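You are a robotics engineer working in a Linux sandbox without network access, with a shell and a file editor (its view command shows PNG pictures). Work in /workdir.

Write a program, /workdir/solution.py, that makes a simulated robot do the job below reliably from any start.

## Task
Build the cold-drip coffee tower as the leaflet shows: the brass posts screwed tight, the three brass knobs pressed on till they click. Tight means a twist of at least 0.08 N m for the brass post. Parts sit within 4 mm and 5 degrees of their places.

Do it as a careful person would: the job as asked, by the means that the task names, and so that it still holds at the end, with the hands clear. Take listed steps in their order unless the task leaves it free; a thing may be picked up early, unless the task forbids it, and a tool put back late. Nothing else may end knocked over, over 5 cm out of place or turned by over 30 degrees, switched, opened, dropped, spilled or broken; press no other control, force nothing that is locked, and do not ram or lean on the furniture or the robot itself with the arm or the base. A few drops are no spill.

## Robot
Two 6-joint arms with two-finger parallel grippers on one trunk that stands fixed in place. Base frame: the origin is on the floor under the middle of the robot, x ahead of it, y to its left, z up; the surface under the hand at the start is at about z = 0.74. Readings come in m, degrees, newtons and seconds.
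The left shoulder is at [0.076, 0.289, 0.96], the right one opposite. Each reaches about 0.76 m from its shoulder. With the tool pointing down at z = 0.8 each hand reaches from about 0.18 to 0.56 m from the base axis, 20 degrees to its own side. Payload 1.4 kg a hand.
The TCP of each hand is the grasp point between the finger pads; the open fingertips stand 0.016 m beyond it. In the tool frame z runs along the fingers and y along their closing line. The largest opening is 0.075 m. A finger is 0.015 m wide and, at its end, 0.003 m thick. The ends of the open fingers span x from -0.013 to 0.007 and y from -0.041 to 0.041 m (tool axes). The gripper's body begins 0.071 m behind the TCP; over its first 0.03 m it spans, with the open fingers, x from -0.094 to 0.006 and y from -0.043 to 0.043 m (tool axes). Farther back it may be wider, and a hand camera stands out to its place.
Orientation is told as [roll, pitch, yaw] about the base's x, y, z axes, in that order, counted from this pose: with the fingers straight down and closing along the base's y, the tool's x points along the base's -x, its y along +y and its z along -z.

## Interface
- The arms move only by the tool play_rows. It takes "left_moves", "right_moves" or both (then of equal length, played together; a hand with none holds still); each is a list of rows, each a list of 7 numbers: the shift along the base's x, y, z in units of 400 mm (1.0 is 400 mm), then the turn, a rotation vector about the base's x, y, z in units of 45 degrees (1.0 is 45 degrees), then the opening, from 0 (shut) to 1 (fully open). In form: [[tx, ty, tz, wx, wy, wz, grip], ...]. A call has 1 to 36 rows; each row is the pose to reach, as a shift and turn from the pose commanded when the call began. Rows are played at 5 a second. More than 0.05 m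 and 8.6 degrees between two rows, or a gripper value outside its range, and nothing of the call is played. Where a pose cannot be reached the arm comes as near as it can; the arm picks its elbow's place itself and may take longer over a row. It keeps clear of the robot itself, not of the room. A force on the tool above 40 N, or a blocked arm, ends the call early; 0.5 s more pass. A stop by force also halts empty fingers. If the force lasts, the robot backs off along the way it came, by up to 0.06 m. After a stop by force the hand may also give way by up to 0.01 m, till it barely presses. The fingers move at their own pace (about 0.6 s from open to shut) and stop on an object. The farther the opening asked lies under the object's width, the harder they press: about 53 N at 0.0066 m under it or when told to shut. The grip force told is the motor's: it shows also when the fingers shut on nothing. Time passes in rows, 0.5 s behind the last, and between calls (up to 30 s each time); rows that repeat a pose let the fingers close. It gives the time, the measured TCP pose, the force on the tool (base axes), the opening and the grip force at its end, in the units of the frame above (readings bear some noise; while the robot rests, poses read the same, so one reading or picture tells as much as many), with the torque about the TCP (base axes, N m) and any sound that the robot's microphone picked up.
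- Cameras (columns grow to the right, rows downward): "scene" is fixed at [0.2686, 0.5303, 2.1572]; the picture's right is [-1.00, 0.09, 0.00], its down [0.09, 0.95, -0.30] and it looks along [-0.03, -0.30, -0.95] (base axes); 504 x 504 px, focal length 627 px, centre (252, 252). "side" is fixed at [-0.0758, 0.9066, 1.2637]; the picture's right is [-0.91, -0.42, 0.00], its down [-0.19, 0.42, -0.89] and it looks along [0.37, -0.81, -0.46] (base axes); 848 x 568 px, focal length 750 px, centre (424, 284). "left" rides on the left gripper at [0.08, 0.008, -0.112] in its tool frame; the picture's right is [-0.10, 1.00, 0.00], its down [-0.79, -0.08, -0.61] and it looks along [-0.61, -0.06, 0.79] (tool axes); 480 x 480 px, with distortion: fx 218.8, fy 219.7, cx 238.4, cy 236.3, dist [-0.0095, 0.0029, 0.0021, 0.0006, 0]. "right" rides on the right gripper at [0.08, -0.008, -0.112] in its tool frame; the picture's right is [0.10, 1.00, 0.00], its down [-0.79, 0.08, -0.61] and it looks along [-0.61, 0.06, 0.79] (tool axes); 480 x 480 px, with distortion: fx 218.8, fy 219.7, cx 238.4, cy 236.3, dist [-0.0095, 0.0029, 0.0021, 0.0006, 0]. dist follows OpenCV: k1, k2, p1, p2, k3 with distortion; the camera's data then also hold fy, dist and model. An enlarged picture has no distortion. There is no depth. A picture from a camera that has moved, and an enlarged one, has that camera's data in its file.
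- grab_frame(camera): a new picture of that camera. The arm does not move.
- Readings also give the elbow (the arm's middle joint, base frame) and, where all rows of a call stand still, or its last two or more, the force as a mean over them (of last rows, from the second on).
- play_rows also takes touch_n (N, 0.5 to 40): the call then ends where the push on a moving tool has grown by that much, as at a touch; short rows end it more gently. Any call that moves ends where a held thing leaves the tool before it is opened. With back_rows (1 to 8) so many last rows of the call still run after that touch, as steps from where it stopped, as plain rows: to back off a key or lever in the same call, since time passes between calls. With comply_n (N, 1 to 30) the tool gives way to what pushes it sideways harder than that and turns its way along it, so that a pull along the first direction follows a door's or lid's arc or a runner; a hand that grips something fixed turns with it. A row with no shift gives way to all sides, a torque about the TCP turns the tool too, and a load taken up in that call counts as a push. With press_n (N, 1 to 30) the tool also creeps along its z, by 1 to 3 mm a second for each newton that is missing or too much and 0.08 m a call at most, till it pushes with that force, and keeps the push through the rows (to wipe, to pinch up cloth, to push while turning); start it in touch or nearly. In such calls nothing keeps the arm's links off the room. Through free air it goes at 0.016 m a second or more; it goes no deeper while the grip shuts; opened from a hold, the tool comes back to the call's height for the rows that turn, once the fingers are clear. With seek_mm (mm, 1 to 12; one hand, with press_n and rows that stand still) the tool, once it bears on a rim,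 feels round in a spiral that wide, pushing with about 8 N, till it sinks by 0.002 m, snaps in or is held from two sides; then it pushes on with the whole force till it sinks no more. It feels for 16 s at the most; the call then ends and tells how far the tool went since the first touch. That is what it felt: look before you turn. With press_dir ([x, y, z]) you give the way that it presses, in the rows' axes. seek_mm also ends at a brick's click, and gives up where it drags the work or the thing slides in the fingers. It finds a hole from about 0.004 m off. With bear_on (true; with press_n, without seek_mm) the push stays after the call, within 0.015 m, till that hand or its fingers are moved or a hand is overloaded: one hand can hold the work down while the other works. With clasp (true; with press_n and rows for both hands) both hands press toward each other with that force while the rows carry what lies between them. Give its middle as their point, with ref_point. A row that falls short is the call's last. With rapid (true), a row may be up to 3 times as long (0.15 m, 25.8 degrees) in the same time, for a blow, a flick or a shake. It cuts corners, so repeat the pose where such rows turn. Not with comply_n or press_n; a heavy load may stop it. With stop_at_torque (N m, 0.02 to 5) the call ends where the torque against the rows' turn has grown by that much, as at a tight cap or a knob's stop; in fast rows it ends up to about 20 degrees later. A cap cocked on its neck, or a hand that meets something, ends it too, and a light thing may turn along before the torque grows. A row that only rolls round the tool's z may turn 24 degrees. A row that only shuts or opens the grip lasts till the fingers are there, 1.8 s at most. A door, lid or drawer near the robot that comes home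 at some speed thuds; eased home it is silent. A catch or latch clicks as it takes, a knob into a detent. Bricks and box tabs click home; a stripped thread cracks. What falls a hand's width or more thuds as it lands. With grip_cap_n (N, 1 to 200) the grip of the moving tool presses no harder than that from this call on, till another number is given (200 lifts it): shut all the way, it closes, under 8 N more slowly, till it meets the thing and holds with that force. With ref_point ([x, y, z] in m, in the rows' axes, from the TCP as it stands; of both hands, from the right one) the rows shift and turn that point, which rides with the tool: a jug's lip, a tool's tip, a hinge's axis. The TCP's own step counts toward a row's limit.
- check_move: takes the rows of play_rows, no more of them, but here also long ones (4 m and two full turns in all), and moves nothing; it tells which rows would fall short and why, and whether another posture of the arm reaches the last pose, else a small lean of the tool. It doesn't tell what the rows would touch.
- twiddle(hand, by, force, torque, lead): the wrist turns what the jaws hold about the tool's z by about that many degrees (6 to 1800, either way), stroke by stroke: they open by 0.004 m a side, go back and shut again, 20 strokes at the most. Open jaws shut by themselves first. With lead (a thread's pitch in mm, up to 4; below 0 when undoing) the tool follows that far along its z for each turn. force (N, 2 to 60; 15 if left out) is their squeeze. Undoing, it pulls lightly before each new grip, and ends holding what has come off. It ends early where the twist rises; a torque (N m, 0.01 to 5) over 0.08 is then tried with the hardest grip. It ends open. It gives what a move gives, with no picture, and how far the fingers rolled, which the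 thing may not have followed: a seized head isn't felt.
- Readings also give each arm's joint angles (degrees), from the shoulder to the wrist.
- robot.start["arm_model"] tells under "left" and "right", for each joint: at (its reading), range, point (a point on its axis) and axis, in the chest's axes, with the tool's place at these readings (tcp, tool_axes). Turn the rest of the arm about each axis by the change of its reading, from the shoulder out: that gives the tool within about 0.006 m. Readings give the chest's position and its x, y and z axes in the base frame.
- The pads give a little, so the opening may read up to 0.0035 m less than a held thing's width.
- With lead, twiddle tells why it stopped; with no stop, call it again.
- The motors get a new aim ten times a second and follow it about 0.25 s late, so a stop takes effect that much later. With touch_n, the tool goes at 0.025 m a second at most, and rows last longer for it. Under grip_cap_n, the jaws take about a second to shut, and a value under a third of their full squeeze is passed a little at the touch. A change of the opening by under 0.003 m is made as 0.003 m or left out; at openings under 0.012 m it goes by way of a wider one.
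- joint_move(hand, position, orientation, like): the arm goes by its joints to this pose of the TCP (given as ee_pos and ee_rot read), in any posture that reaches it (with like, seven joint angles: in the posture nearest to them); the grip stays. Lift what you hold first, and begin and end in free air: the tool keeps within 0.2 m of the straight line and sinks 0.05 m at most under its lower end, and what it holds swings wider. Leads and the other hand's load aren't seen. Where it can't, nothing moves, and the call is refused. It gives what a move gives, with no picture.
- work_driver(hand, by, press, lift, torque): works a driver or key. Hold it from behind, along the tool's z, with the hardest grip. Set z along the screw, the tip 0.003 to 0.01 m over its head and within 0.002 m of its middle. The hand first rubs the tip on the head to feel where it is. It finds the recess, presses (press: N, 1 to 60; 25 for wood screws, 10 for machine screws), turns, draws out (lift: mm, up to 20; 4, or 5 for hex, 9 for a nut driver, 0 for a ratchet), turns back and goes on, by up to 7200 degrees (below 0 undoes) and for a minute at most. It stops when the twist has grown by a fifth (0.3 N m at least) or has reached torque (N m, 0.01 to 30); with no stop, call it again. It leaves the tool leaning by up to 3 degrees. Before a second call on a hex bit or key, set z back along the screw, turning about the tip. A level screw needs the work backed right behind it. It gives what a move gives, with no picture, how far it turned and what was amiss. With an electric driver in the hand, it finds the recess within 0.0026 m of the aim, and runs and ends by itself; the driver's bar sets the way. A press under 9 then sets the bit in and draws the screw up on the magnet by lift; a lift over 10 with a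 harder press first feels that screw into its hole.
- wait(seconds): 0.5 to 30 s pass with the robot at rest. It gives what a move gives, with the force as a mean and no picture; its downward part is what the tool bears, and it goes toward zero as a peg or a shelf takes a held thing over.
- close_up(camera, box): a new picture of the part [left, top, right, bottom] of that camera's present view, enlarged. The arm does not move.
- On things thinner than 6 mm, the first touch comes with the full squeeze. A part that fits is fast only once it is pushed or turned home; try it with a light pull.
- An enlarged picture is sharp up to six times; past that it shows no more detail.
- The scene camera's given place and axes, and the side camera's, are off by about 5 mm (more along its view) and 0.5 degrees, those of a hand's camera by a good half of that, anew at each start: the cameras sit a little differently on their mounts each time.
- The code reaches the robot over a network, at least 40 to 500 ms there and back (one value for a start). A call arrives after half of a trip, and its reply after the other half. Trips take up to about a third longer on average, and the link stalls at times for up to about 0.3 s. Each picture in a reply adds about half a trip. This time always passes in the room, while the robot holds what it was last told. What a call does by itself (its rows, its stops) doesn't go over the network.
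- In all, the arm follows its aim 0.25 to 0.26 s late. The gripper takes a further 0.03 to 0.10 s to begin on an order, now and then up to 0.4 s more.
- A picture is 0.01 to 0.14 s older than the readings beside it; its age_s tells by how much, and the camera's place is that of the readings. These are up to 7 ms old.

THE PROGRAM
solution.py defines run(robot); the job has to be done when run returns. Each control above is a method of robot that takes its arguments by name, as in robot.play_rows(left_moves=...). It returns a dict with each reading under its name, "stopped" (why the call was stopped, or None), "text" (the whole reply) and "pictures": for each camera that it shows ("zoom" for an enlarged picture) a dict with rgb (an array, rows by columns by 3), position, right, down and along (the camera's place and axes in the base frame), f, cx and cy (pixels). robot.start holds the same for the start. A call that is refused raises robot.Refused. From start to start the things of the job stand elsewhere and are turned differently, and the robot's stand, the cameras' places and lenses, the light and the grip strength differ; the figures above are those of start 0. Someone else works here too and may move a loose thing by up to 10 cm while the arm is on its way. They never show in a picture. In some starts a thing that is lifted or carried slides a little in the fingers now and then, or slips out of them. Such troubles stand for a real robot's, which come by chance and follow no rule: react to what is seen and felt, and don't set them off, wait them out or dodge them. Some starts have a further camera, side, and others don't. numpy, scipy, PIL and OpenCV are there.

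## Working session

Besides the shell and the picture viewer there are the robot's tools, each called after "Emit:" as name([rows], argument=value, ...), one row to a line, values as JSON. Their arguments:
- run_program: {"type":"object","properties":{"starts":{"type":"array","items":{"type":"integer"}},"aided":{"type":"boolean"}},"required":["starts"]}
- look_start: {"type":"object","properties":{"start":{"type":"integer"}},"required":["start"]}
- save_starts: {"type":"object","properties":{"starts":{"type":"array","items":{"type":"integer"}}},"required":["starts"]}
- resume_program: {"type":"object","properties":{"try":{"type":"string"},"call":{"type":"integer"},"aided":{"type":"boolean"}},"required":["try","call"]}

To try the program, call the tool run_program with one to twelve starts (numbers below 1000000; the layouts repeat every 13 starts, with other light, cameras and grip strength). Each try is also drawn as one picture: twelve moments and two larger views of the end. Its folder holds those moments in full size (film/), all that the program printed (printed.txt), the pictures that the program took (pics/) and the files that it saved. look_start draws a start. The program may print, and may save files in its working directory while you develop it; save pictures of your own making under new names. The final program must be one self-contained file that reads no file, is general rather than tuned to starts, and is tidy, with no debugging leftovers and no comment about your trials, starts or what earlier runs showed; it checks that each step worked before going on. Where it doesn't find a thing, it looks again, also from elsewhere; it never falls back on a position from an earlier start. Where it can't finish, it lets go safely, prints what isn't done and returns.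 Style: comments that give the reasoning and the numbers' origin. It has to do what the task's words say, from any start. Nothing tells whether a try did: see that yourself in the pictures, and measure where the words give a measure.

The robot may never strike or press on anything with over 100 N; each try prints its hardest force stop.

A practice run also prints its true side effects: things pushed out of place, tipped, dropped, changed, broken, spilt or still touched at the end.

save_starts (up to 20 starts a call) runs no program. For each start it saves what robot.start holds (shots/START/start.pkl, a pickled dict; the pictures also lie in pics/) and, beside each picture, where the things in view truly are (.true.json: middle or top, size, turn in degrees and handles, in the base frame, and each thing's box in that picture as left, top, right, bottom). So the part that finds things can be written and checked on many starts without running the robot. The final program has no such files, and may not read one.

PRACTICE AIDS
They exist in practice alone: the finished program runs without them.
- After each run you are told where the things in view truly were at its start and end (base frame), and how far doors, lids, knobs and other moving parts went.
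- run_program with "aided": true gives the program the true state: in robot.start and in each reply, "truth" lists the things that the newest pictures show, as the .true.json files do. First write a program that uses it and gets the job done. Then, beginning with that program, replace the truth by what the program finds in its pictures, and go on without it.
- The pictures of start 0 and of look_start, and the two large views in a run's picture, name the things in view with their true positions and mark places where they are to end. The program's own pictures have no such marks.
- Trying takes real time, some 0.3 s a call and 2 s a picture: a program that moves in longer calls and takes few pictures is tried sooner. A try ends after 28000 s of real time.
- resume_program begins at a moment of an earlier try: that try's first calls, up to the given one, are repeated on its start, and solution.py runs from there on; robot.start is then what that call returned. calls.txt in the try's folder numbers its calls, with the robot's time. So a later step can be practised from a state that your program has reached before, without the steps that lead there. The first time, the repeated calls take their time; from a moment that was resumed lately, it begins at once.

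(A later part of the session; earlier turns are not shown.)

```bash
cd /workdir; cat src/a_geom.py src/b_shapes.py
```

```text
from itertools import combinations, product

import cv2
import numpy as np
from numpy.linalg import inv, norm
from scipy.linalg import block_diag
from scipy.optimize import least_squares
from scipy.spatial import ConvexHull
from scipy.spatial.transform import Rotation

MM = 0.001
DEG = np.pi / 180
UP = np.array([0.0, 0.0, 1.0])
DOWN = np.diag([-1.0, 1.0, -1.0])  # tool axes at roll = pitch = yaw = 0
TABLE = 0.74  # given; the hands' calibration absorbs what is left over


class Trouble(Exception):
    """A step did not work out."""


class Lost(Trouble):
    """A part is not where it should be."""


# --------------------------------------------------------------------- poses
# Poses are 4 x 4 matrices; most helpers also take whole arrays of them.

def rot(vector):
    vector = np.asarray(vector, float)
    if vector.ndim == 1:
        return cv2.Rodrigues(vector)[0]
    return Rotation.from_rotvec(np.nan_to_num(vector).reshape(-1, 3)).as_matrix().reshape(*vector.shape, 3)


def rotvec(matrix):
    return Rotation.from_matrix(matrix).as_rotvec()


def pose(position=(0, 0, 0), rotation=np.eye(3)):
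    T = np.zeros(np.broadcast_shapes(np.shape(position)[:-1], rotation.shape[:-2]) + (4, 4))
    T[..., :3, :3], T[..., :3, 3], T[..., 3, 3] = rotation, position, 1
    return T


def upright(position=(0, 0, 0), yaw=0.0):
    return pose(position, rot(np.multiply.outer(yaw, UP)))


def apply(T, points):
    points = np.asarray(points, float)
    return points @ T[..., :3, :3].swapaxes(-1, -2) + (T[..., :3, 3] if points.ndim == 1 else T[..., None, :3, 3])


def nudge(d):
    """The pose for a shift d[:3] and a turn d[3:]."""
    return pose(d[..., :3], rot(d[..., 3:]))


def offset(A, B):
    """Shift and turn from A to B in A's axes: B = A @ nudge(offset(A, B))."""
    D = inv(A) @ B
    return np.r_[D[:3, 3], rotvec(D[:3, :3])]


def raised(T, dz):
    return pose(np.multiply.outer(dz, UP)) @ T


def turned(T, centre, yaw):
    """T turned about the plumb line through `centre`."""
    return upright(centre, yaw) @ pose(-centre) @ T


def yaw_of(T):
    return np.arctan2(T[1, 0] - T[0, 1], T[0, 0] + T[1, 1])


def lean_of(T):
    return np.arccos(np.clip(T[..., 2, 2], -1, 1))


def levelled(T, z=None):
    return upright((T[0, 3], T[1, 3], T[2, 3] if z is None else z), yaw_of(T))


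def wrap(angle, period=2 * np.pi):
    return (angle + period / 2) % period - period / 2


def heading(yaw):
    return np.stack([np.cos(yaw), np.sin(yaw), 0 * yaw], -1)


def tool_pose(position, yaw, tilt):
    """Fingers pointing down and, by `tilt`, toward `yaw`; they close level."""
    return upright(position, yaw) @ pose(rotation=rot(np.multiply.outer(tilt, (0, -1, 0))) @ DOWN)


def unit(v):
    return v / (norm(v, axis=-1, keepdims=True) + 1e-12)


def apart(A, B):
    """Level distance between two poses."""
    return norm(A[:2, 3] - B[:2, 3])


def cross(a, b):
    return a[..., [1, 2, 0]] * b[..., [2, 0, 1]] - a[..., [2, 0, 1]] * b[..., [1, 2, 0]]

# -------------------------------------------------------------------- shapes
# All sizes are in mm and were measured on enlarged pictures of the kit.  A
# shape's origin is the middle of its underside.

CORNERS = 60 * MM * np.array([heading(a * DEG) for a in (0, 120, 240)])
BASE_TOP, BRASS_BODY, BLACK_BODY, SHELF = 18 * MM, 90 * MM, 72 * MM, 10 * MM
RACK_TOP = 14 * MM


def circle(r, z, count):
    """Points of a level circle and their tangents."""
    a = (np.arange(count) + 0.5) * 2 * np.pi / count
    c, s = np.cos(a), np.sin(a)
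    return np.c_[r * c, r * s, np.full(count, z)], np.c_[-s, c, 0 * a]


def segment(a, b, count):
    t = (np.arange(count)[:, None] + 0.5) / count
    return a + (b - a) * t, np.tile(unit(b - a), (count, 1))


def triangle(r):
    """Outline and outward normals of a plate whose corners have radius r."""
    points, normals = [], []
    for k in range(3):
        arc = np.array([heading((120 * k + a) * DEG) for a in np.linspace(-55, 55, 12)])
        side = np.tile(heading((120 * k + 60) * DEG), (30, 1))
        points += [CORNERS[k] + r * arc, segment(CORNERS[k], CORNERS[(k + 1) % 3], 30)[0] + r * side]
        normals += [arc, side]
    return np.vstack(points), np.vstack(normals)


def solid(points):
    """The bounding planes of a convex body."""
    return np.unique(ConvexHull(points).equations.round(7), axis=0)


class Shape:
    """The edges a thing shows in a picture and the solids that hide edges."""

    def __init__(self):
        self.lines, self.walls, self.plates, self.solids = [], [], [], []

    def rim(self, r, z, weight=1.0, at=(0, 0, 0)):
        points, tangents = circle(r * MM, z * MM, int(np.clip(3 * r, 16, 72)))
        self.lines.append((points + at, tangents, weight))
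        return self

    def wall(self, r0, z0, r1, z1, weight=1.0, at=(0, 0, 0), opaque=True):
        """A cylinder or cone; its outline depends on where it is seen from."""
        r0, z0, r1, z1 = MM * np.array([r0, z0, r1, z1])
        if weight:
            self.walls.append((np.array(at, float), r0, z0, r1, z1, weight))
        if opaque:
            self.solids.append(solid(np.vstack([circle(r0, z0, 16)[0], circle(r1, z1, 16)[0]]) + at))
        return self

    def plate(self, r, thickness, bevel, foot):
        """A triangular plate; `foot` weighs its lower edge, which a shadow may blur."""
        points, normals = triangle((r - bevel) * MM)
        low, high = bevel * MM, (thickness - bevel) * MM
        self.plates.append((points, normals, low, high, bevel * MM, foot))
        core = triangle((r - bevel / 2) * MM)[0][::3]
        self.solids.append(solid(np.vstack([core + low / 2 * UP, core + (high + low / 2) * UP])))
        return self

    def add(self, other, at):
        """Take in another shape, shifted to `at`."""
        self.lines += [(p + at, d, w) for p, d, w in other.lines]
        self.walls += [(w[0] + at, *w[1:]) for w in other.walls]
        self.plates += [(p[0] + at, *p[1:]) for p in other.plates]
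        self.solids += [np.c_[s[:, :3], s[:, 3] - s[:, :3] @ at] for s in other.solids]
        return self

    def edges(self, eye):
        """Points, tangents and weights of all edges as seen from `eye`."""
        found = [(p, d, np.full(len(p), w)) for p, d, w in self.lines]
        for at, r0, z0, r1, z1, weight in self.walls:
            e = eye - at
            cos = (r0 + (r1 - r0) / (z1 - z0) * (e[2] - z0)) / (np.hypot(e[0], e[1]) + 1e-9)
            for sign in (-1, 1) if abs(cos) < 0.98 else ():
                out = heading(np.arctan2(e[1], e[0]) + sign * np.arccos(cos))
                p, d = segment(at + r0 * out + z0 * UP, at + r1 * out + z1 * UP,
                               max(2, int((z1 - z0) / (2 * MM) + 0.25)))
                found.append((p, d, np.full(len(p), weight)))
        for points, normals, low, high, bevel, foot in self.plates:
            tangents = np.c_[-normals[:, 1], normals[:, 0], normals[:, 2]]
            for z, sign, weight in ((high, 1, 1.0), (low, -1, foot)):
                sight = eye - points - z * UP
                out, up = unit(np.c_[(sight * normals).sum(1), sight[:, 2]]).T
                grazing = normals * abs(up)[:, None] + sign * abs(out)[:, None] * UP
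                keep = sign * out * up < 0
                found.append(((points + z * UP + bevel * grazing)[keep], tangents[keep],
                              np.full(keep.sum(), weight)))
        return [np.concatenate(column) for column in zip(*found)]


def base_shape(studs=(0, 1, 2)):
    shape = Shape().plate(21.85, 18, 2, foot=0.05).rim(33.57, 22.95).rim(30, 22.95)
    for k in studs:
        shape.wall(2.95, 19, 2.95, 27, 2, at=CORNERS[k]).rim(1.9, 29, 0.3, at=CORNERS[k])
    return shape


def shelf_shape(hole):
    shape = Shape().plate(15, 10, 0.1, foot=0.3).rim(hole, 10)
    for corner in CORNERS:
        shape.rim(3.55, 10, at=corner)
    return shape


def post_shape(body, pin):
    return (Shape().wall(7.41, 0, 7.41, body).rim(7.46, 0).rim(7.5, body)
            .wall(2.96, body, 2.96, body + pin - 2).wall(2.96, body + pin - 2, 1.7, body + pin)
            .rim(1.7, body + pin, 0.3))


def knob_shape():
    return (Shape().rim(8.95, 0).wall(8.88, 0, 8.88, 13.7).wall(8.88, 13.7, 7.5, 17.1).wall(7.5, 17.1, 4, 19.6)
            .rim(7.5, 17.1, 0.5).rim(4, 19.6, 0.5))


def carafe_shape():
    shape = Shape().wall(29, 2, 29, 46, 0.7, opaque=False).rim(28.5, 0.5, 0.3)
    return shape.wall(26.8, 50.3, 22.5, 63.3, 1.5).rim(26.8, 50.3).rim(22.5, 63.3).rim(22.9, 69, 0.5)


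def cup_shape():
    shape = Shape().wall(28, 18, 28, 48, opaque=False).rim(28, 48).rim(26, 48, 0.5)
    shape.wall(25.6, 20, 25.6, 36, 0.5).rim(25.6, 36).rim(28, 18, 0.5)
    return shape.wall(22, 2, 22, 18, 0.5).rim(21, 0, 0.3)


def screen_shape():
    shape = Shape().wall(23.6, 0, 23.6, 2, 0).rim(23.6, 2).wall(4, 2, 4, 11, 0.5)
    return shape.wall(6.5, 11, 6.5, 20.5).rim(6.2, 20.7, 0.5).rim(6.5, 11, 0.5)


def tank_shape():
    shape = Shape().wall(29, 18, 29, 78, opaque=False).rim(29, 78).rim(27, 78, 0.5)
    return shape.rim(29, 18, 0.5).wall(17.2, 3, 17.2, 18, 0.5).rim(17.2, 3, 0.3)


def lid_shape():
    shape = Shape().wall(29, 7, 29, 11.6).rim(29, 7, 0.5).rim(28.7, 11.9).wall(24, 0, 26, 7, 0.3)
    return shape.rim(24, 0, 0.2).wall(6, 12, 6, 20, 0).wall(9, 20, 9, 29.3, 0.5).rim(8.7, 29.7, 0.5)


class Kind:
    """A kind of part: its shape, the cylinder round it, and the colour that
    level rings (r, z) on it show."""

    def __init__(self, name, shape, radius, height, colour, rings, count=1):
        self.name, self.shape, self.count, self.colour = name, shape, count, colour
        self.radius, self.height = radius * MM, height * MM
        self.probes = np.vstack([circle(r * MM, z * MM, 16 // len(rings))[0] for r, z in rings])
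        self.floor = TABLE + RACK_TOP * ("post" in name)  # what it stands on at the start
        self.plate = bool(shape.plates)
        self.bulk = Shape().wall(radius, 0, radius, height, 0) if name in ("carafe", "cup", "tank") else shape


# Colours as logarithms against the table's: brightness, red over green and
# green over blue; each with its spread under different lights.
DARK_WOOD, PALE_WOOD = ((-0.6, 0.08, -0.02), (0.3, 0.09, 0.18)), ((0.13, -0.04, 0), (0.2, 0.06, 0.1))
BRASS, BLACK = ((-0.45, 0.15, 1.3), (0.5, 0.15, 0.55)), ((-1.5, 0, 0.1), (0.55, 0.2, 0.35))
COFFEE, LEATHER = ((-1.03, 0.11, 0), (0.25, 0.1, 0.18)), ((-0.35, 0.05, 0.14), (0.22, 0.12, 0.2))
STEEL, BLUE = ((0.1, -0.22, -0.3), (0.45, 0.08, 0.12)), ((-0.49, -0.46, -0.36), (0.35, 0.18, 0.22))
BARE = (0, 0, 0), (0.4, 0.07, 0.12)

# The plainest to tell come first; what they cover is not searched again.
KIT = {kind.name: kind for kind in (
    Kind("base", base_shape(), 82, 29, DARK_WOOD, [(40, 18), (20, 18)]),
    Kind("dark shelf", shelf_shape(23), 75, 10, DARK_WOOD, [(36, 10)]),
    Kind("pale shelf", shelf_shape(18), 75, 10, PALE_WOOD, [(32, 10)]),
    Kind("tank", tank_shape(), 29, 78, BLUE, [(18, 35), (18, 60)]),
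    Kind("cup", cup_shape(), 28, 48, COFFEE, [(13, 36)]),
    Kind("lid", lid_shape(), 29, 30, DARK_WOOD, [(19, 12)]),
    Kind("screen", screen_shape(), 24, 21, STEEL, [(16, 2)]),
    Kind("brass post", post_shape(89.9, 22), 7.5, 112, BRASS, [(3, z) for z in (15, 38, 60, 82)], 3),
    Kind("black post", post_shape(71.9, 18), 7.5, 90, BLACK, [(3, z) for z in (12, 30, 48, 65)], 3),
    Kind("carafe", carafe_shape(), 29, 69, LEATHER, [(24.5, 56)]),
    Kind("knob", knob_shape(), 9, 20, BRASS, [(4, 7), (4, 13)], 3))}

# A finger in tool axes, as its camera shows it: at each z, the x of the pad's
# far edge and the finger's thickness.  The near edge runs at x = 6.2.
FINGER = MM * np.array([(14.2, -5.75, 2.3), (6.2, -13.5, 4.0), (-6.8, -22.9, 6.0),
                        (-18.8, -30.3, 9.8), (-30.8, -38.0, 15.1), (-48.0, -58.0, 24.0), (-60.0, -94.0, 31.0)])


def finger_shape(width):
    shape = Shape()
    z, far, thick = FINGER[:-1].T
    for side in (-1, 1):
        inner = np.c_[far, np.full(len(z), side * width / 2), z]
        outer = np.c_[np.full(len(z), 6.2 * MM), side * (width / 2 + thick), z]
        tip = np.array([(4.5 * MM, side * (width / 2 + y * MM), 17.2 * MM) for y in (0.5, 2.5)])
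        for line in (inner, outer):
            shape.lines += [(*segment(a, b, 5), 1.0) for a, b in zip(line[:4], line[1:5])]
        shape.lines.append((*segment(*tip, 3), 3.0))
        across = np.array([0, 1, 0])
        shape.solids.append(solid(np.vstack([tip, inner, outer, inner + (outer - inner) * across,
                                             outer + (inner - outer) * across])))
    body = [(x, y, z) for x in (-0.094, 0.008) for y in (-0.07, 0.07) for z in (-0.2, -0.052)]
    shape.solids.append(solid(np.array(body)))
    return shape
```

```bash
cd /workdir; cat src/c_vision.py
```

```text
# -------------------------------------------------------------------- vision

def hidden(points, eye, solids, margin):
    """Which points lie behind one of the solids, grown by `margin`."""
    covered = np.zeros(len(points), bool)
    for planes in solids:
        height = points @ planes[:, :3].T + planes[:, 3] - margin
        rate = (eye - points) @ planes[:, :3].T
        t = -height / np.where(abs(rate) < 1e-12, 1e-12, rate)
        covered |= np.where(rate < 0, t, 0).max(1) < np.where(rate >= 0, t, 1).min(1)
    return covered


def sectors(normals):
    return np.rint(np.arctan2(normals[:, 1], normals[:, 0]) * 8 / np.pi).astype(int) % 8


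class Fit:
    """A shape's pose in camera axes, how firmly the picture fixes it, and the
    share of its edges (0 to 1) that the picture bears out."""

    def __init__(self, T, information=np.zeros((6, 6)), score=0.0, count=0):
        self.T, self.information, self.score, self.count = T, information, score, count


class View:
    """A picture, with the means to lay a shape's edges over it."""

    def __init__(self, picture):
        self.rgb = cv2.GaussianBlur(picture["rgb"], (0, 0), 0.8)
        self.size = np.array(self.rgb.shape[1::-1])
        self.focal = np.array([picture["f"], picture.get("fy", picture["f"])])
        self.centre = np.array([picture["cx"], picture["cy"]]) - 0.5  # to array indices
        self.distortion = picture.get("dist")
        axes = np.c_[picture["right"], picture["down"], picture["along"]]
        self.told = pose(picture["position"], Rotation.from_matrix(axes).as_matrix())
        self.pose = self.told
        self.cover = []  # (shape, its pose in camera axes) of what stands in the way
        self.known_strengths = {}

    def pixels(self, points):
        u = points[..., :2] / np.maximum(points[..., 2:], 1e-3)
        if self.distortion is not None:
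            k1, k2, p1, p2 = self.distortion[:4]
            x, y = u[..., 0], u[..., 1]
            r2 = np.minimum(x * x + y * y, 4)
            u = u * (1 + k1 * r2 + k2 * r2 * r2)[..., None] + np.stack(
                [2 * p1 * x * y + p2 * (r2 + 2 * x * x), p1 * (r2 + 2 * y * y) + 2 * p2 * x * y], -1)
        return u * self.focal + self.centre

    def contains(self, u):
        return ((u > 3) & (u < self.size - 4)).all(-1)

    def colours(self, u):
        u = u.astype(np.float32)
        return np.float32(cv2.remap(self.rgb, u[..., 0], u[..., 1], cv2.INTER_LINEAR, borderMode=cv2.BORDER_REPLICATE))

    def uncovered(self, points, cover=()):
        """Which points (camera axes) are in the picture and in plain sight."""
        free = self.contains(self.pixels(points)) & (points[:, 2] > 0.02)
        for shape, T in [*self.cover, *cover]:
            free &= ~hidden(apply(inv(T), points), inv(T)[:3, 3], shape.solids, 0.8 * MM)
        return free

    def edges(self, shape, T, cover=()):
        """The visible edge points, their weights, pixels and image normals."""
        eye = inv(T)[:3, 3]
        points, tangents, weights = shape.edges(eye)
        keep = self.uncovered(apply(T, points), cover) & ~hidden(points, eye, shape.solids, -0.3 * MM)
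        points, tangents = points[keep], tangents[keep]
        u = self.pixels(apply(T, points))
        along = unit(self.pixels(apply(T, points + 1e-4 * tangents)) - u)
        return points, weights[keep], u, along[:, ::-1] * (-1, 1)

    def nearest_edges(self, u, normals, span):
        """Per point, the strongest near colour step along its normal: (pixels off, strength)."""
        reach = int(min(2 * span.max(), 40)) + 3
        steps = np.arange(-reach, reach + 1)
        line = u[:, None] + steps[None, :, None] * normals[:, None]
        along = (normals[:, ::-1] * (1, -1))[:, None]
        colour = sum(self.colours(line + k * along) for k in (-2, 0, 2)) / 3
        change = colour[:, 2:] - colour[:, :-2]
        grey = change.mean(-1, keepdims=True)
        # Hue counts double: shadows change only the brightness.
        size = np.sqrt(grey[..., 0] ** 2 + 4 * ((change - grey) ** 2).mean(-1))
        before, here, after = size[:, :-2], size[:, 1:-1], size[:, 2:]
        contrast = here / (colour[:, 2:-2].mean(-1) + 40)
        strength = np.where((here >= before) & (here > after), contrast / (contrast + 0.08), 0)
        place = steps[2:-2] + np.clip(0.5 * (before - after) / np.minimum(before - 2 * here + after, -1e-6),
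                                      -0.5, 0.5)
        best = np.arange(len(u)), (strength * np.exp(-0.5 * (place / span[:, None]) ** 2)).argmax(1)
        return place[best], strength[best]

    def refine(self, shape, T, leeway, cover=(), spans=(3, 2, 1, 0.6, 0.4), prior=None):
        """Draw the shape onto the picture's edges, searching `spans` mm round by
        round.  The columns of `leeway` are its likely departures from `prior`."""
        prior = T if prior is None else prior
        # Blur and shading make things look up to 0.2 mm stouter or thinner.  This swell
        # is a seventh unknown; else a thin post would seem millimetres nearer or farther.
        stiffness, swell = block_diag(inv(leeway @ leeway.T), (0.2 * MM) ** -2), 0.0
        for span in spans:
            points, weights, u, normals = self.edges(shape, T, cover)
            if len(points) < 12:
                return Fit(T)
            outward = unit(points * (1, 1, 0))

            def across(T, swell):
                """How far each edge point lies along its normal."""
                return ((self.pixels(apply(T, points + swell * outward)) - u) * normals).sum(1)
            scale = self.focal[0] * MM / apply(T, points)[:, 2]  # pixels per mm
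            span = np.maximum(span * scale, 1.5)
            place, strength = self.nearest_edges(u, normals, span)
            slope = np.stack([across(T @ nudge(d[:6]), d[6]) for d in 1e-5 * np.eye(7)], 1) / 1e-5
            # An edge is good to 0.15 mm and 0.4 pixels; four neighbours count as one.
            trust = weights * strength ** 2 / (4 * ((0.15 * scale) ** 2 + 0.4 ** 2))
            for _ in range(4):
                error = place - across(T, swell)
                w = trust / (1 + (2 * error / span) ** 2) ** 2
                information = slope.T @ (slope * w[:, None])
                step = np.linalg.solve(information + stiffness,
                                       slope.T @ (w * error) - stiffness @ np.r_[offset(prior, T), swell])
                T, swell = T @ nudge(step[:6]), np.clip(swell + step[6], -0.4 * MM, 0.4 * MM)
        shared = information[:6, 6]
        information = information[:6, :6] - np.outer(shared, shared) / (information + stiffness)[6, 6]
        support = strength * np.exp(-0.5 * (error / np.maximum(0.3 * scale, 1)) ** 2)
        fit = Fit(T, information, np.average(support, weights=weights), len(points))
        fit.swell = swell
        return fit

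    def strengths(self, stride):
        """Per sector of direction, how much of an edge (0 to 1) each pixel is."""
        if stride not in self.known_strengths:
            image = cv2.GaussianBlur(np.log(self.rgb + np.float32(30)), (0, 0), 0.6 * stride)
            image = 2 * image - image.mean(-1, keepdims=True)
            dx, dy = (cv2.Sobel(image, -1, *order) * stride / 8 for order in ((1, 0), (0, 1)))
            angles = np.arange(8, dtype=np.float32)[:, None, None] * np.float32(np.pi / 8)
            xx, xy, yy = ((a * b).mean(-1) for a, b in ((dx, dx), (dx, dy), (dy, dy)))
            size = np.sqrt(abs(xx * np.cos(angles) ** 2 + xy * np.sin(2 * angles) + yy * np.sin(angles) ** 2))
            across = np.maximum(size - np.roll(size, 4, axis=0), 0)
            self.known_strengths[stride] = across / (across + 0.03)
        return self.known_strengths[stride]

    def sweep(self, shape, T, reach, cover=(), count=1):
        """Slide the shape's edges over the picture by up to `reach` m.  Gives,
        for the best matches, the turn of the camera that brings it there."""
        points, weights, u, normals = self.edges(shape, T, cover)
        if len(points) < 12:
            return [np.eye(4)]
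        middle = apply(T, points).mean(0)
        scale = self.focal[0] / middle[2]
        stride = max(1, int(0.6 * MM * scale))
        reach = int(reach * scale / stride + 1) * stride
        sector = sectors(normals)
        votes = np.zeros((2 * reach // stride + 1,) * 2, np.float32)
        for k, strength in enumerate(self.strengths(stride)):
            strength = np.pad(strength, reach)
            for (x, y), w in zip(np.rint(u[sector == k]).astype(int), weights[sector == k]):
                votes += w * strength[y:y + 2 * reach + 1:stride, x:x + 2 * reach + 1:stride]
        turns = []
        for _ in range(count):
            y, x = np.unravel_index(votes.argmax(), votes.shape)
            cv2.circle(votes, (int(x), int(y)), max(2, int(2 * MM * scale / stride)), 0, -1)
            ray = middle / middle[2]
            moved = ray + np.r_[(np.array([x, y]) * stride - reach) / self.focal, 0]
            turns.append(pose(rotation=rot(np.cross(unit(ray), unit(moved)))))
        return turns

    def find(self, shape, T, reach, leeway, cover=(), count=3):
        """The best fit within about `reach` m, across the line of sight, of T."""
        fits = []
        for turn in self.sweep(shape, T, reach, cover, count):
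            # Of all ways to get there, take the likeliest under the leeway.
            middle = self.edges(shape, T, cover)[0].mean(0) if turn[0, 0] < 1 else np.zeros(3)
            u = self.pixels(apply(T, middle))
            slope = np.stack([self.pixels(apply(T @ nudge(d), middle)) - u for d in 1e-5 * leeway.T], 1)
            step = np.linalg.pinv(slope / 1e-5) @ (self.pixels(apply(turn @ T, middle)) - u)
            fits.append(self.refine(shape, T @ nudge(leeway @ step), leeway, cover, prior=T))
        return max(fits, key=lambda fit: fit.score)


def frame(view, points):
    """The square of the view round points in camera axes; enlarging is sharp up to six times."""
    u = np.clip(view.pixels(points), 0, view.size)
    half = np.clip(np.ptp(u, axis=0).max() / 2, view.size.min() / 12, view.size.min() / 2)
    middle = np.clip((u.min(0) + u.max(0)) / 2, half, view.size - half)
    return np.r_[middle - half, middle + half].astype(int).tolist()
```

```bash
cd /workdir; cat src/c_vsurvey.py src/d_arm.py
```

```text
# -------------------------------------------------------------------- search

PATCH, STEP = 0.16, 2 * MM  # the table is searched patch by patch, in such steps
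PATCHES = np.array([(x, y, TABLE) for x in 0.22 + PATCH * np.arange(4) for y in PATCH * np.arange(-3.5, 4)])


def tints(rgb, reference=(0, 0, 0)):
    """Brightness, red over green and green over blue, as logarithms."""
    r, g, b = np.moveaxis(np.log(rgb + np.float32(10)), -1, 0)
    return np.stack([g, r - g, g - b], -1) - np.float32(reference)


def likeness(tint, colour):
    middle, spread = np.float32(colour)
    return np.exp(-0.5 * (((tint - middle) / spread) ** 2).sum(-1))


def table_tint(views):
    """The usual tint of wood in the middle of the table."""
    grid = np.mgrid[0.25:0.55:0.01, -0.35:0.35:0.01, TABLE:1].reshape(3, -1).T
    samples = []
    for view in views:
        points = apply(inv(view.pose), grid)
        samples.append(tints(view.colours(view.pixels(points)[None])[0])[view.uncovered(points)])
    samples = np.vstack(samples)
    wood = samples[(samples[:, 1] > 0.05) & (samples[:, 2] > 0.08)]
    return np.median(wood, axis=0) if len(wood) else np.zeros(3)


def surroundings(kind):
    return circle(kind.radius + 15 * MM, 0, 16)[0]


def leeway_of(kind, reach, height=2 * MM, lean=0.25 * DEG, turn=3 * DEG, pivot=0.0):
    """How far a part may be from where it is expected; it leans about the height `pivot`."""
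    leeway = np.diag([reach, reach, height, lean, lean, turn if kind.plate else 1e-4])
    leeway[1, 3], leeway[0, 4] = pivot * lean, -pivot * lean
    return leeway


def hints(view, kind, T, match, bare):
    """Likely places (vote, pose) of a kind in the patch round T.  Each edge and
    colour probe maps the patch into the picture by a homography."""
    count = int(PATCH / STEP) + 5
    world = inv(view.pose)
    lens = np.r_[np.c_[np.diag(view.focal), view.centre], [UP]]
    corner = T[:3, 3] - STEP * (count // 2) * np.array([1, 1, 0])

    def seen(image, point):
        H = lens @ np.c_[STEP * world[:3, :2], apply(world, corner + point)]
        return cv2.warpPerspective(image, H, (count, count), flags=cv2.INTER_LINEAR | cv2.WARP_INVERSE_MAP)

    shape, eye = kind.shape, view.pose[:3, 3] - T[:3, 3]
    points, tangents, weights = shape.edges(eye)
    # Of a plate only the round middle counts here: its turn is not known yet.
    keep = ~hidden(points, eye, shape.solids, -0.3 * MM) & (np.hypot(*points.T[:2]) < 36 * MM)
    keep = np.flatnonzero(keep)[::1 + keep.sum() // 70]
    u, ahead = (view.pixels(apply(world @ T, (points + step * tangents)[keep])) for step in (0, 1e-4))
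    strengths = view.strengths(max(2, round(1.5 * MM * view.focal[0] / norm(eye))))
    edge = sum(w * seen(strengths[k], p) for p, w, k in
               zip(points[keep], weights[keep], sectors((ahead - u)[:, ::-1] * (-1, 1)))) / weights[keep].sum()
    colour, around = (np.mean([seen(image, p) for p in probes], axis=0)
                      for image, probes in ((match, kind.probes), (bare, surroundings(kind))))
    votes = (edge * colour * np.minimum(around / 0.3, 1)).astype(np.float32)
    rows, columns = np.nonzero((votes == cv2.dilate(votes, np.ones((13, 13)))) & (votes > 0.03))
    return [(votes[r, c], pose(corner + STEP * np.array([c, r, 0]))) for r, c in zip(rows, columns)]


def examine(view, kind, T, table):
    """Fit a kind at a hint: (merit, true pose)."""
    turns = np.arange(0, 120, 6) * DEG if kind.plate else [0]
    leeway = leeway_of(kind, 4 * MM, turn=5 * DEG)
    starts = [inv(view.pose) @ T @ upright(yaw=turn) for turn in turns]
    rough = max((view.refine(kind.shape, S, leeway, spans=(3,)) for S in starts), key=lambda fit: fit.score)
    fit = view.refine(kind.shape, rough.T, leeway)
    colour, around = (likeness(tints(view.colours(view.pixels(apply(fit.T, probes))[None])[0], table), wanted).mean()
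                      for probes, wanted in ((kind.probes, kind.colour), (surroundings(kind), BARE)))
    usual = 0.25 if kind.name == "carafe" else 0.55  # half of its collar is seen through glass
    return fit.score * min(colour / usual, 1) * min(around / 0.3, 1), levelled(view.pose @ fit.T, T[2, 3])


def vacant(view, kind, T, taken):
    """Whether a part at T would be clear of those `taken` (kind, pose), on the table and in the picture."""
    if any(apart(T, at) < 0.7 * (kind.radius + other.radius) + 0.012 for other, at in taken):
        return False
    cover = [(other.bulk, inv(view.pose) @ at) for other, at in taken]
    return view.uncovered(apply(inv(view.pose) @ T, kind.probes), cover).mean() > 0.4


def choose(trials, wanted, taken, least):
    """The best trials that do not contradict each other, as (kind, pose)."""
    found = []
    for merit, T, kind, view in sorted(trials, key=lambda trial: -trial[0]):
        lacking = wanted[kind] - sum(other is kind for other, _ in found)
        if merit > least and lacking and vacant(view, kind, T, taken + found):
            found.append((kind, T))
    return found


def detect(sights, wanted, taken):
    """Try the wanted kinds {kind: how many} in one camera's sights (enlarged
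    picture, its patches).  Gives trials: (merit, pose, kind, picture)."""
    table, trials = table_tint([view for view, _ in sights]), []
    places = {kind: [] for kind in wanted}
    for view, patches in sights:
        tint = tints(view.rgb, table)
        bare = likeness(tint, BARE)
        for kind in wanted:
            match = likeness(tint, kind.colour)
            for x, y, _ in patches:
                places[kind] += [(*hint, view) for hint in hints(view, kind, pose((x, y, kind.floor)), match, bare)]
        view.known_strengths.clear()  # they take much memory
    for kind, count in wanted.items():
        sure = taken + choose(trials, wanted, taken, 0.58)
        best = sorted(places[kind], key=lambda place: -place[0])[:80]
        best = [(T, view) for _, T, view in best if vacant(view, kind, T, sure)][:2 + 3 * count]
        trials += [(*examine(view, kind, T, table), kind, view) for T, view in best]
    return trials


# ---------------------------------------------------------------------- arms

JOINTS = [0, 1, 3, 4, 5, 6]  # the readings list a seventh joint that this arm lacks
NEUTRAL = DEG * np.array([0, 0, 90, 90, 90, 0])  # upper arm upright, tool straight down
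FULL = 0.075  # widest opening
# Measured on the arm: how far each joint trails its command by friction and
# sags, its stiffness (N m per rad), how much it bends under load, and its play.
LAG = DEG * np.array([0.28, 0.65, 0.47, 0.42, 0.38, 0.35])
SAG = DEG * np.array([0, 0, -0.2, 0, 0, 0])
STIFFNESS = np.array([80.0, 80, 80, 10, 10, 10])
BENDING = DEG * np.array([0, 0.08, 0.08, 0.35, 0.35, 0])
PLAY = DEG * np.array([0.13, 0, 0, 0, 0.07, 0])
# Spread of the errors that change from start to start: shift of the whole arm,
# the joints' zeros, the camera's mount, and the bending of arm and wrist.
SPREAD = np.r_[[0.02] * 3, DEG * np.array([0.5, 1, 1, 3, 3, 3]), [3 * MM] * 3, [0.35 * DEG] * 3, 0.3, 0.5]


def linkage(home, axes, points, turns):
    """Tool pose, joint axes and points on them after the joints have turned."""
    T, moved = np.eye(4), []
    for axis, point, turn in zip(axes, points, np.moveaxis(turns, -1, 0)):
        T = T @ pose(point, rot(np.multiply.outer(turn, axis))) @ pose(-point)
        moved.append((T[..., :3, :3] @ axis, apply(T, point)))
    return T @ home, *(np.stack(column, -2) for column in zip(*moved))


class Arm:
    """One arm.  Poses are true ones: the readings corrected by a model of
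    their errors, which the hand's camera calibrates."""

    def __init__(self, robot, side):
        self.robot, self.side = robot, side
        start = robot.start
        model = start["arm_model"][side]
        chest = pose(start["chest position"], np.array(start["chest axes"]).T)
        self.q = DEG * np.array(model["at"])[JOINTS]
        self.limits = DEG * np.array(model["range"])[JOINTS].T
        tool = chest @ pose(model["tcp"], np.array(model["tool_axes"]).T)
        home, axes, self.points = linkage(tool, np.array(model["axis"])[JOINTS] @ chest[:3, :3].T,
                                          apply(chest, model["point"])[JOINTS], NEUTRAL - self.q)
        # In the neutral posture the arm lies in one plane, square to the base.
        self.shoulder = self.points[0] * (1, 1, 0)
        self.points[:, 1] = home[1, 3] = self.shoulder[1]
        self.home, self.axes = pose(home[:3, 3], DOWN), axes.round()
        self.lens = View(start["pictures"][side])
        self.told_mount = inv(self.chain(self.q)[0]) @ self.lens.told
        self.errors, self.play = np.zeros(len(SPREAD)), np.zeros(6)
        self.command = None  # joint angles last asked for; None while unknown
        self.opening = FULL
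        self.load = 0.0  # weight in the hand
        self.take(start)

    # Kinematics

    def chain(self, q):
        return linkage(self.home, self.axes, self.points, q - NEUTRAL)

    def jacobian(self, q, point=(0, 0, 0)):
        T, axes, points = self.chain(q)
        return np.c_[cross(axes, apply(T, point) - points), axes].T

    def weight_torques(self, q):
        """Torque of the links' weight on each joint; masses of a typical 5 kg arm."""
        T, axes, points = self.chain(q)
        p = np.moveaxis(points, -2, 0)
        centres = np.stack([p[0], (p[1] + p[2]) / 2, (p[2] + p[3]) / 2, (p[3] + p[4]) / 2, p[5],
                            apply(T, (-0.044, 0, -0.085))], -2)
        borne = 9.81 * np.triu(np.tile([0, 1.3, 1.0, 0.45, 0.4, 0.7], (6, 1)))
        return (axes * cross(borne @ centres - borne.sum(1)[:, None] * points, -UP)).sum(-1)

    def bias(self, q, errors):
        """True less read joint angles."""
        return errors[3:9] + BENDING * self.weight_torques(q) * (1 + np.repeat(errors[15:], 3))

    def tool(self, q=None):
        """True tool pose, now or at the readings q."""
        q = self.q + self.play if q is None else q
        return pose(self.errors[:3]) @ self.chain(q + self.bias(q, self.errors))[0]

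    @property
    def mount(self):
        return self.told_mount @ nudge(self.errors[9:15])

    def solve(self, T):
        """The readings at which the tool truly is at T, and how far they are from
        the joints' limits (below 0 if T is out of reach)."""
        wrist = np.r_[self.points[5, :2], self.points[4, 2]]  # where the last two axes meet
        at = apply(T @ inv(self.home), wrist) - self.errors[:3] - self.shoulder
        swing = np.arctan2(at[..., 1], at[..., 0])
        R = rot(np.multiply.outer(-swing, UP)) @ T[..., :3, :3] @ DOWN
        pitch = np.arctan2(R[..., 0, 2], R[..., 2, 2])
        # In the arm's plane, as complex numbers: outward + i upward.
        corners = (np.vstack([self.points[1:4], wrist]) - self.shoulder) @ (1, 0, 1j)
        upper, fore, drop = np.diff(corners)
        span = norm(at[..., :2], axis=-1) + 1j * at[..., 2] - corners[0] - drop * np.exp(-1j * pitch)
        cos = (abs(span) ** 2 - abs(upper) ** 2 - abs(fore) ** 2) / abs(2 * upper * fore)
        bend = np.arccos(np.clip(cos, -1, 1))
        elbow = np.angle(fore / upper) + bend
        lift = np.angle((upper + fore * np.exp(-1j * elbow)) / span)
        turns = np.stack([swing, lift, elbow, pitch - lift - elbow, -np.arcsin(np.clip(R[..., 1, 2], -1, 1)),
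                          np.arctan2(R[..., 1, 0], R[..., 1, 1])], -1)
        true = NEUTRAL + turns * self.axes.sum(1)
        q = true - self.bias(true - self.errors[3:9], self.errors)
        # A nearly straight elbow (under 12 degrees) counts as a limit, too.
        return q, np.minimum(np.minimum(q - self.limits[0], self.limits[1] - q).min(-1), bend - 12 * DEG)

    def bearing(self, position):
        """Direction from the shoulder."""
        return np.arctan2(position[..., 1] - self.shoulder[1], position[..., 0] - self.shoulder[0])

    # Motion

    def take(self, reply):
        """Keep a reply's readings."""
        def reading(name):
            return np.array(reply[f"{self.side}_{name}"], float)
        # Angles come in tenths of a degree; the position sharpens them.
        q = DEG * reading("joint angles")[JOINTS]
        J = self.jacobian(q)[:3]
        q = q + J.T @ np.linalg.solve(J @ J.T + 0.01 * np.eye(3), reading("ee_pos") - self.chain(q)[0][:3, 3])
        self.q, self.play = q, np.clip(self.play - (q - self.q), -PLAY, PLAY)
        self.width, self.moment, self.reply = float(reading("width")), reading("moment"), reply

    def jump(self, q):
        """Go to q by the robot's own joint move, which also makes the command known."""
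        T = self.chain(q)[0]
        angles = Rotation.from_matrix(T[:3, :3] @ DOWN).as_euler("xyz", degrees=True)
        self.take(self.robot.joint_move(hand=self.side, position=T[:3, 3].tolist(), orientation=angles.tolist(),
                                        like=np.insert(q / DEG, 2, 0).tolist()))
        self.command = q

    def send(self, commands, opening=None, **options):
        """Play joint commands, one a row; tells whether all were played."""
        if self.command is None:
            self.jump(self.q)
        self.opening = self.opening if opening is None else opening
        grip = float(np.clip(self.opening / FULL, 0, 1))
        limit = (2.7 if options.get("rapid") else 0.9) * np.array([0.05, 8.6 * DEG])
        path, last = [], self.command
        for q in np.clip(commands, self.limits[0] + 0.2 * DEG, self.limits[1] - 0.2 * DEG):
            poses = self.chain(np.linspace(last, q, 9))[0]
            step = np.max([norm(offset(A, B).reshape(2, 3), axis=1) for A, B in zip(poses, poses[1:])], axis=0)
            path += list(np.linspace(last, q, 2 + int(max(8 * step / limit)))[1:])
            last = q
        for chunk in np.array_split(path, 1 + (len(path) - 1) // 36):
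            origin = self.chain(self.command)[0]
            rows = [[*(T[:3, 3] - origin[:3, 3]) / 0.4, *rotvec(T[:3, :3] @ origin[:3, :3].T) / (45 * DEG), grip]
                    for T in self.chain(chunk)[0]]
            reply = self.robot.play_rows(**{self.side + "_moves": np.array(rows).tolist()}, **options)
            self.take(reply)
            self.command = None if reply["stopped"] else chunk[-1]
            if reply["stopped"] and "left the tool" in reply["stopped"]:
                raise Lost(f"the {self.side} hand has lost what it held")
            if reply["stopped"]:
                return False
        return True

    def effort(self, q, push=0.0):
        """What a command needs beyond q to bear the load and push down with `push` N."""
        return SAG + self.jacobian(q)[2] * (self.load - push) / STIFFNESS

    def trace(self, path, opening=None, push=0.0, **options):
        """Follow joint angles, leading each joint by its friction lag."""
        lead, last, commands = np.zeros(6), self.q, []
        for q in path:
            moved = abs(q - last) > 0.1 * DEG
            lead, last = np.where(moved, np.sign(q - last) * LAG, lead), np.where(moved, q, last)
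            commands.append(q + lead + self.effort(q, push))
        return self.send(commands, opening, **options)

    def move(self, goal, speed=0.1, **options):
        """Go straight to a true pose."""
        here = self.tool()
        d = offset(here, goal)
        count = 1 + int(max(norm(d[:3]) / (0.2 * speed), norm(d[3:]) / (7 * DEG)))
        path, room = self.solve(here @ nudge(np.outer(np.arange(1, count + 1) / count, d)))
        if room.min() < -3 * DEG:
            raise Trouble(f"the {self.side} hand cannot reach {goal[:3, 3].round(3)}")
        return self.trace(path - self.play, **options)

    def settle(self, goal, point=(0, 0, 0), tolerance=0.6 * MM, lever=0.02, height=0.4, tries=12):
        """Bring `point` (tool axes) to where it is with the tool at `goal`.  A joint
        that moves stops about 0.15 degrees off at random, so each go moves as few
        as pay.  A turn counts by `lever` (m), an error in z by the share `height`."""
        weights = np.array([1, 1, height, 0.02, 0.02, lever])
        extra = np.zeros(6)
        for k in range(tries + 1):
            here = self.tool()
            error = weights * np.r_[apply(goal, point) - apply(here, point), rotvec(goal[:3, :3] @ here[:3, :3].T)]
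            if k == tries or norm(error) < tolerance * (1 + k / 12):
                return norm(error)
            J, choices = weights[:, None] * self.jacobian(self.q, point), []
            for joints in (list(c) for count in (1, 2, 3, 4, 6) for c in combinations(range(6), count)):
                step, A = np.zeros(6), J[:, joints]
                step[joints] = np.linalg.solve(A.T @ A + 1e-5 * np.eye(len(joints)), A.T @ error)
                choices.append((norm(error - J @ step) ** 2 + (0.1 * DEG * norm(A)) ** 2, step))
            step = min(choices, key=lambda choice: choice[0])[1]
            way, before = np.sign(step), self.q
            extra = np.where(extra * way > 0, extra, 0)
            self.send([self.q + step + way * (LAG + PLAY) + abs(way) * self.play + extra + self.effort(self.q)])
            extra = np.where(abs(self.q - before) < 0.08 * DEG, extra + 0.3 * way * LAG, 0)

    def grip(self, opening, **options):
        """Work the fingers with the joints relaxed where they are."""
        self.trace([self.q], opening, **options)

    # Sight

    def look(self, points):
        """A picture, enlarged round the true world points."""
        box = frame(self.lens, apply(inv(self.tool() @ self.mount), points))
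        view = View(self.robot.close_up(camera=self.side, box=box)["pictures"]["zoom"])
        # The arm may have crept on since its last reading; the picture tells by how much.
        T, now = self.chain(self.q)[0], view.told @ inv(self.told_mount)
        weights = np.repeat([1, 0.2], 3)
        J = weights[:, None] * self.jacobian(self.q)
        crept = weights * np.r_[now[:3, 3] - T[:3, 3], rotvec(now[:3, :3] @ T[:3, :3].T)]
        step = np.linalg.solve(J.T @ J + 1e-4 * np.eye(6), J.T @ crept)
        self.q, self.play = self.q + step, np.clip(self.play - step, -PLAY, PLAY)
        view.pose = self.tool() @ self.mount
        view.cover = [(finger_shape(self.width), inv(self.mount))]
        return view

    def calibrate(self, sightings, fingers):
        """Fit the error model to sightings (joint angles, fit, true pose of the
        thing) and to a fit of the fingers.  Gives each sighting's misfit."""
        def whitening(fit, floor):
            return inv(np.linalg.cholesky(inv(fit.information + np.eye(6)) + np.diag(np.repeat(floor, 3) ** 2)))
        q, fits, things = zip(*sightings)
        q, things = np.array(q), np.array(things)
        # The model leaves about 0.5 mm and 0.12 degrees unexplained.
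        scales = [whitening(fingers, (0.3 * MM, 0.3 * DEG))] + [whitening(fit, (0.5 * MM, 0.12 * DEG)) for fit in fits]

        def residuals(errors):
            mount = self.told_mount @ nudge(errors[9:15])
            seen = inv(pose(errors[:3]) @ self.chain(q + self.bias(q, errors))[0] @ mount) @ things
            rows = np.concatenate([scale @ offset(fit.T, T)
                                   for scale, fit, T in zip(scales, [fingers, *fits], [inv(mount), *seen])])
            return np.r_[rows / (1 + rows ** 2 / 9) ** 0.25, errors / SPREAD]
        result = least_squares(residuals, self.errors, x_scale=SPREAD, max_nfev=30)
        self.errors = result.x
        return norm(result.fun[6:-len(SPREAD)].reshape(-1, 6), axis=1)
```

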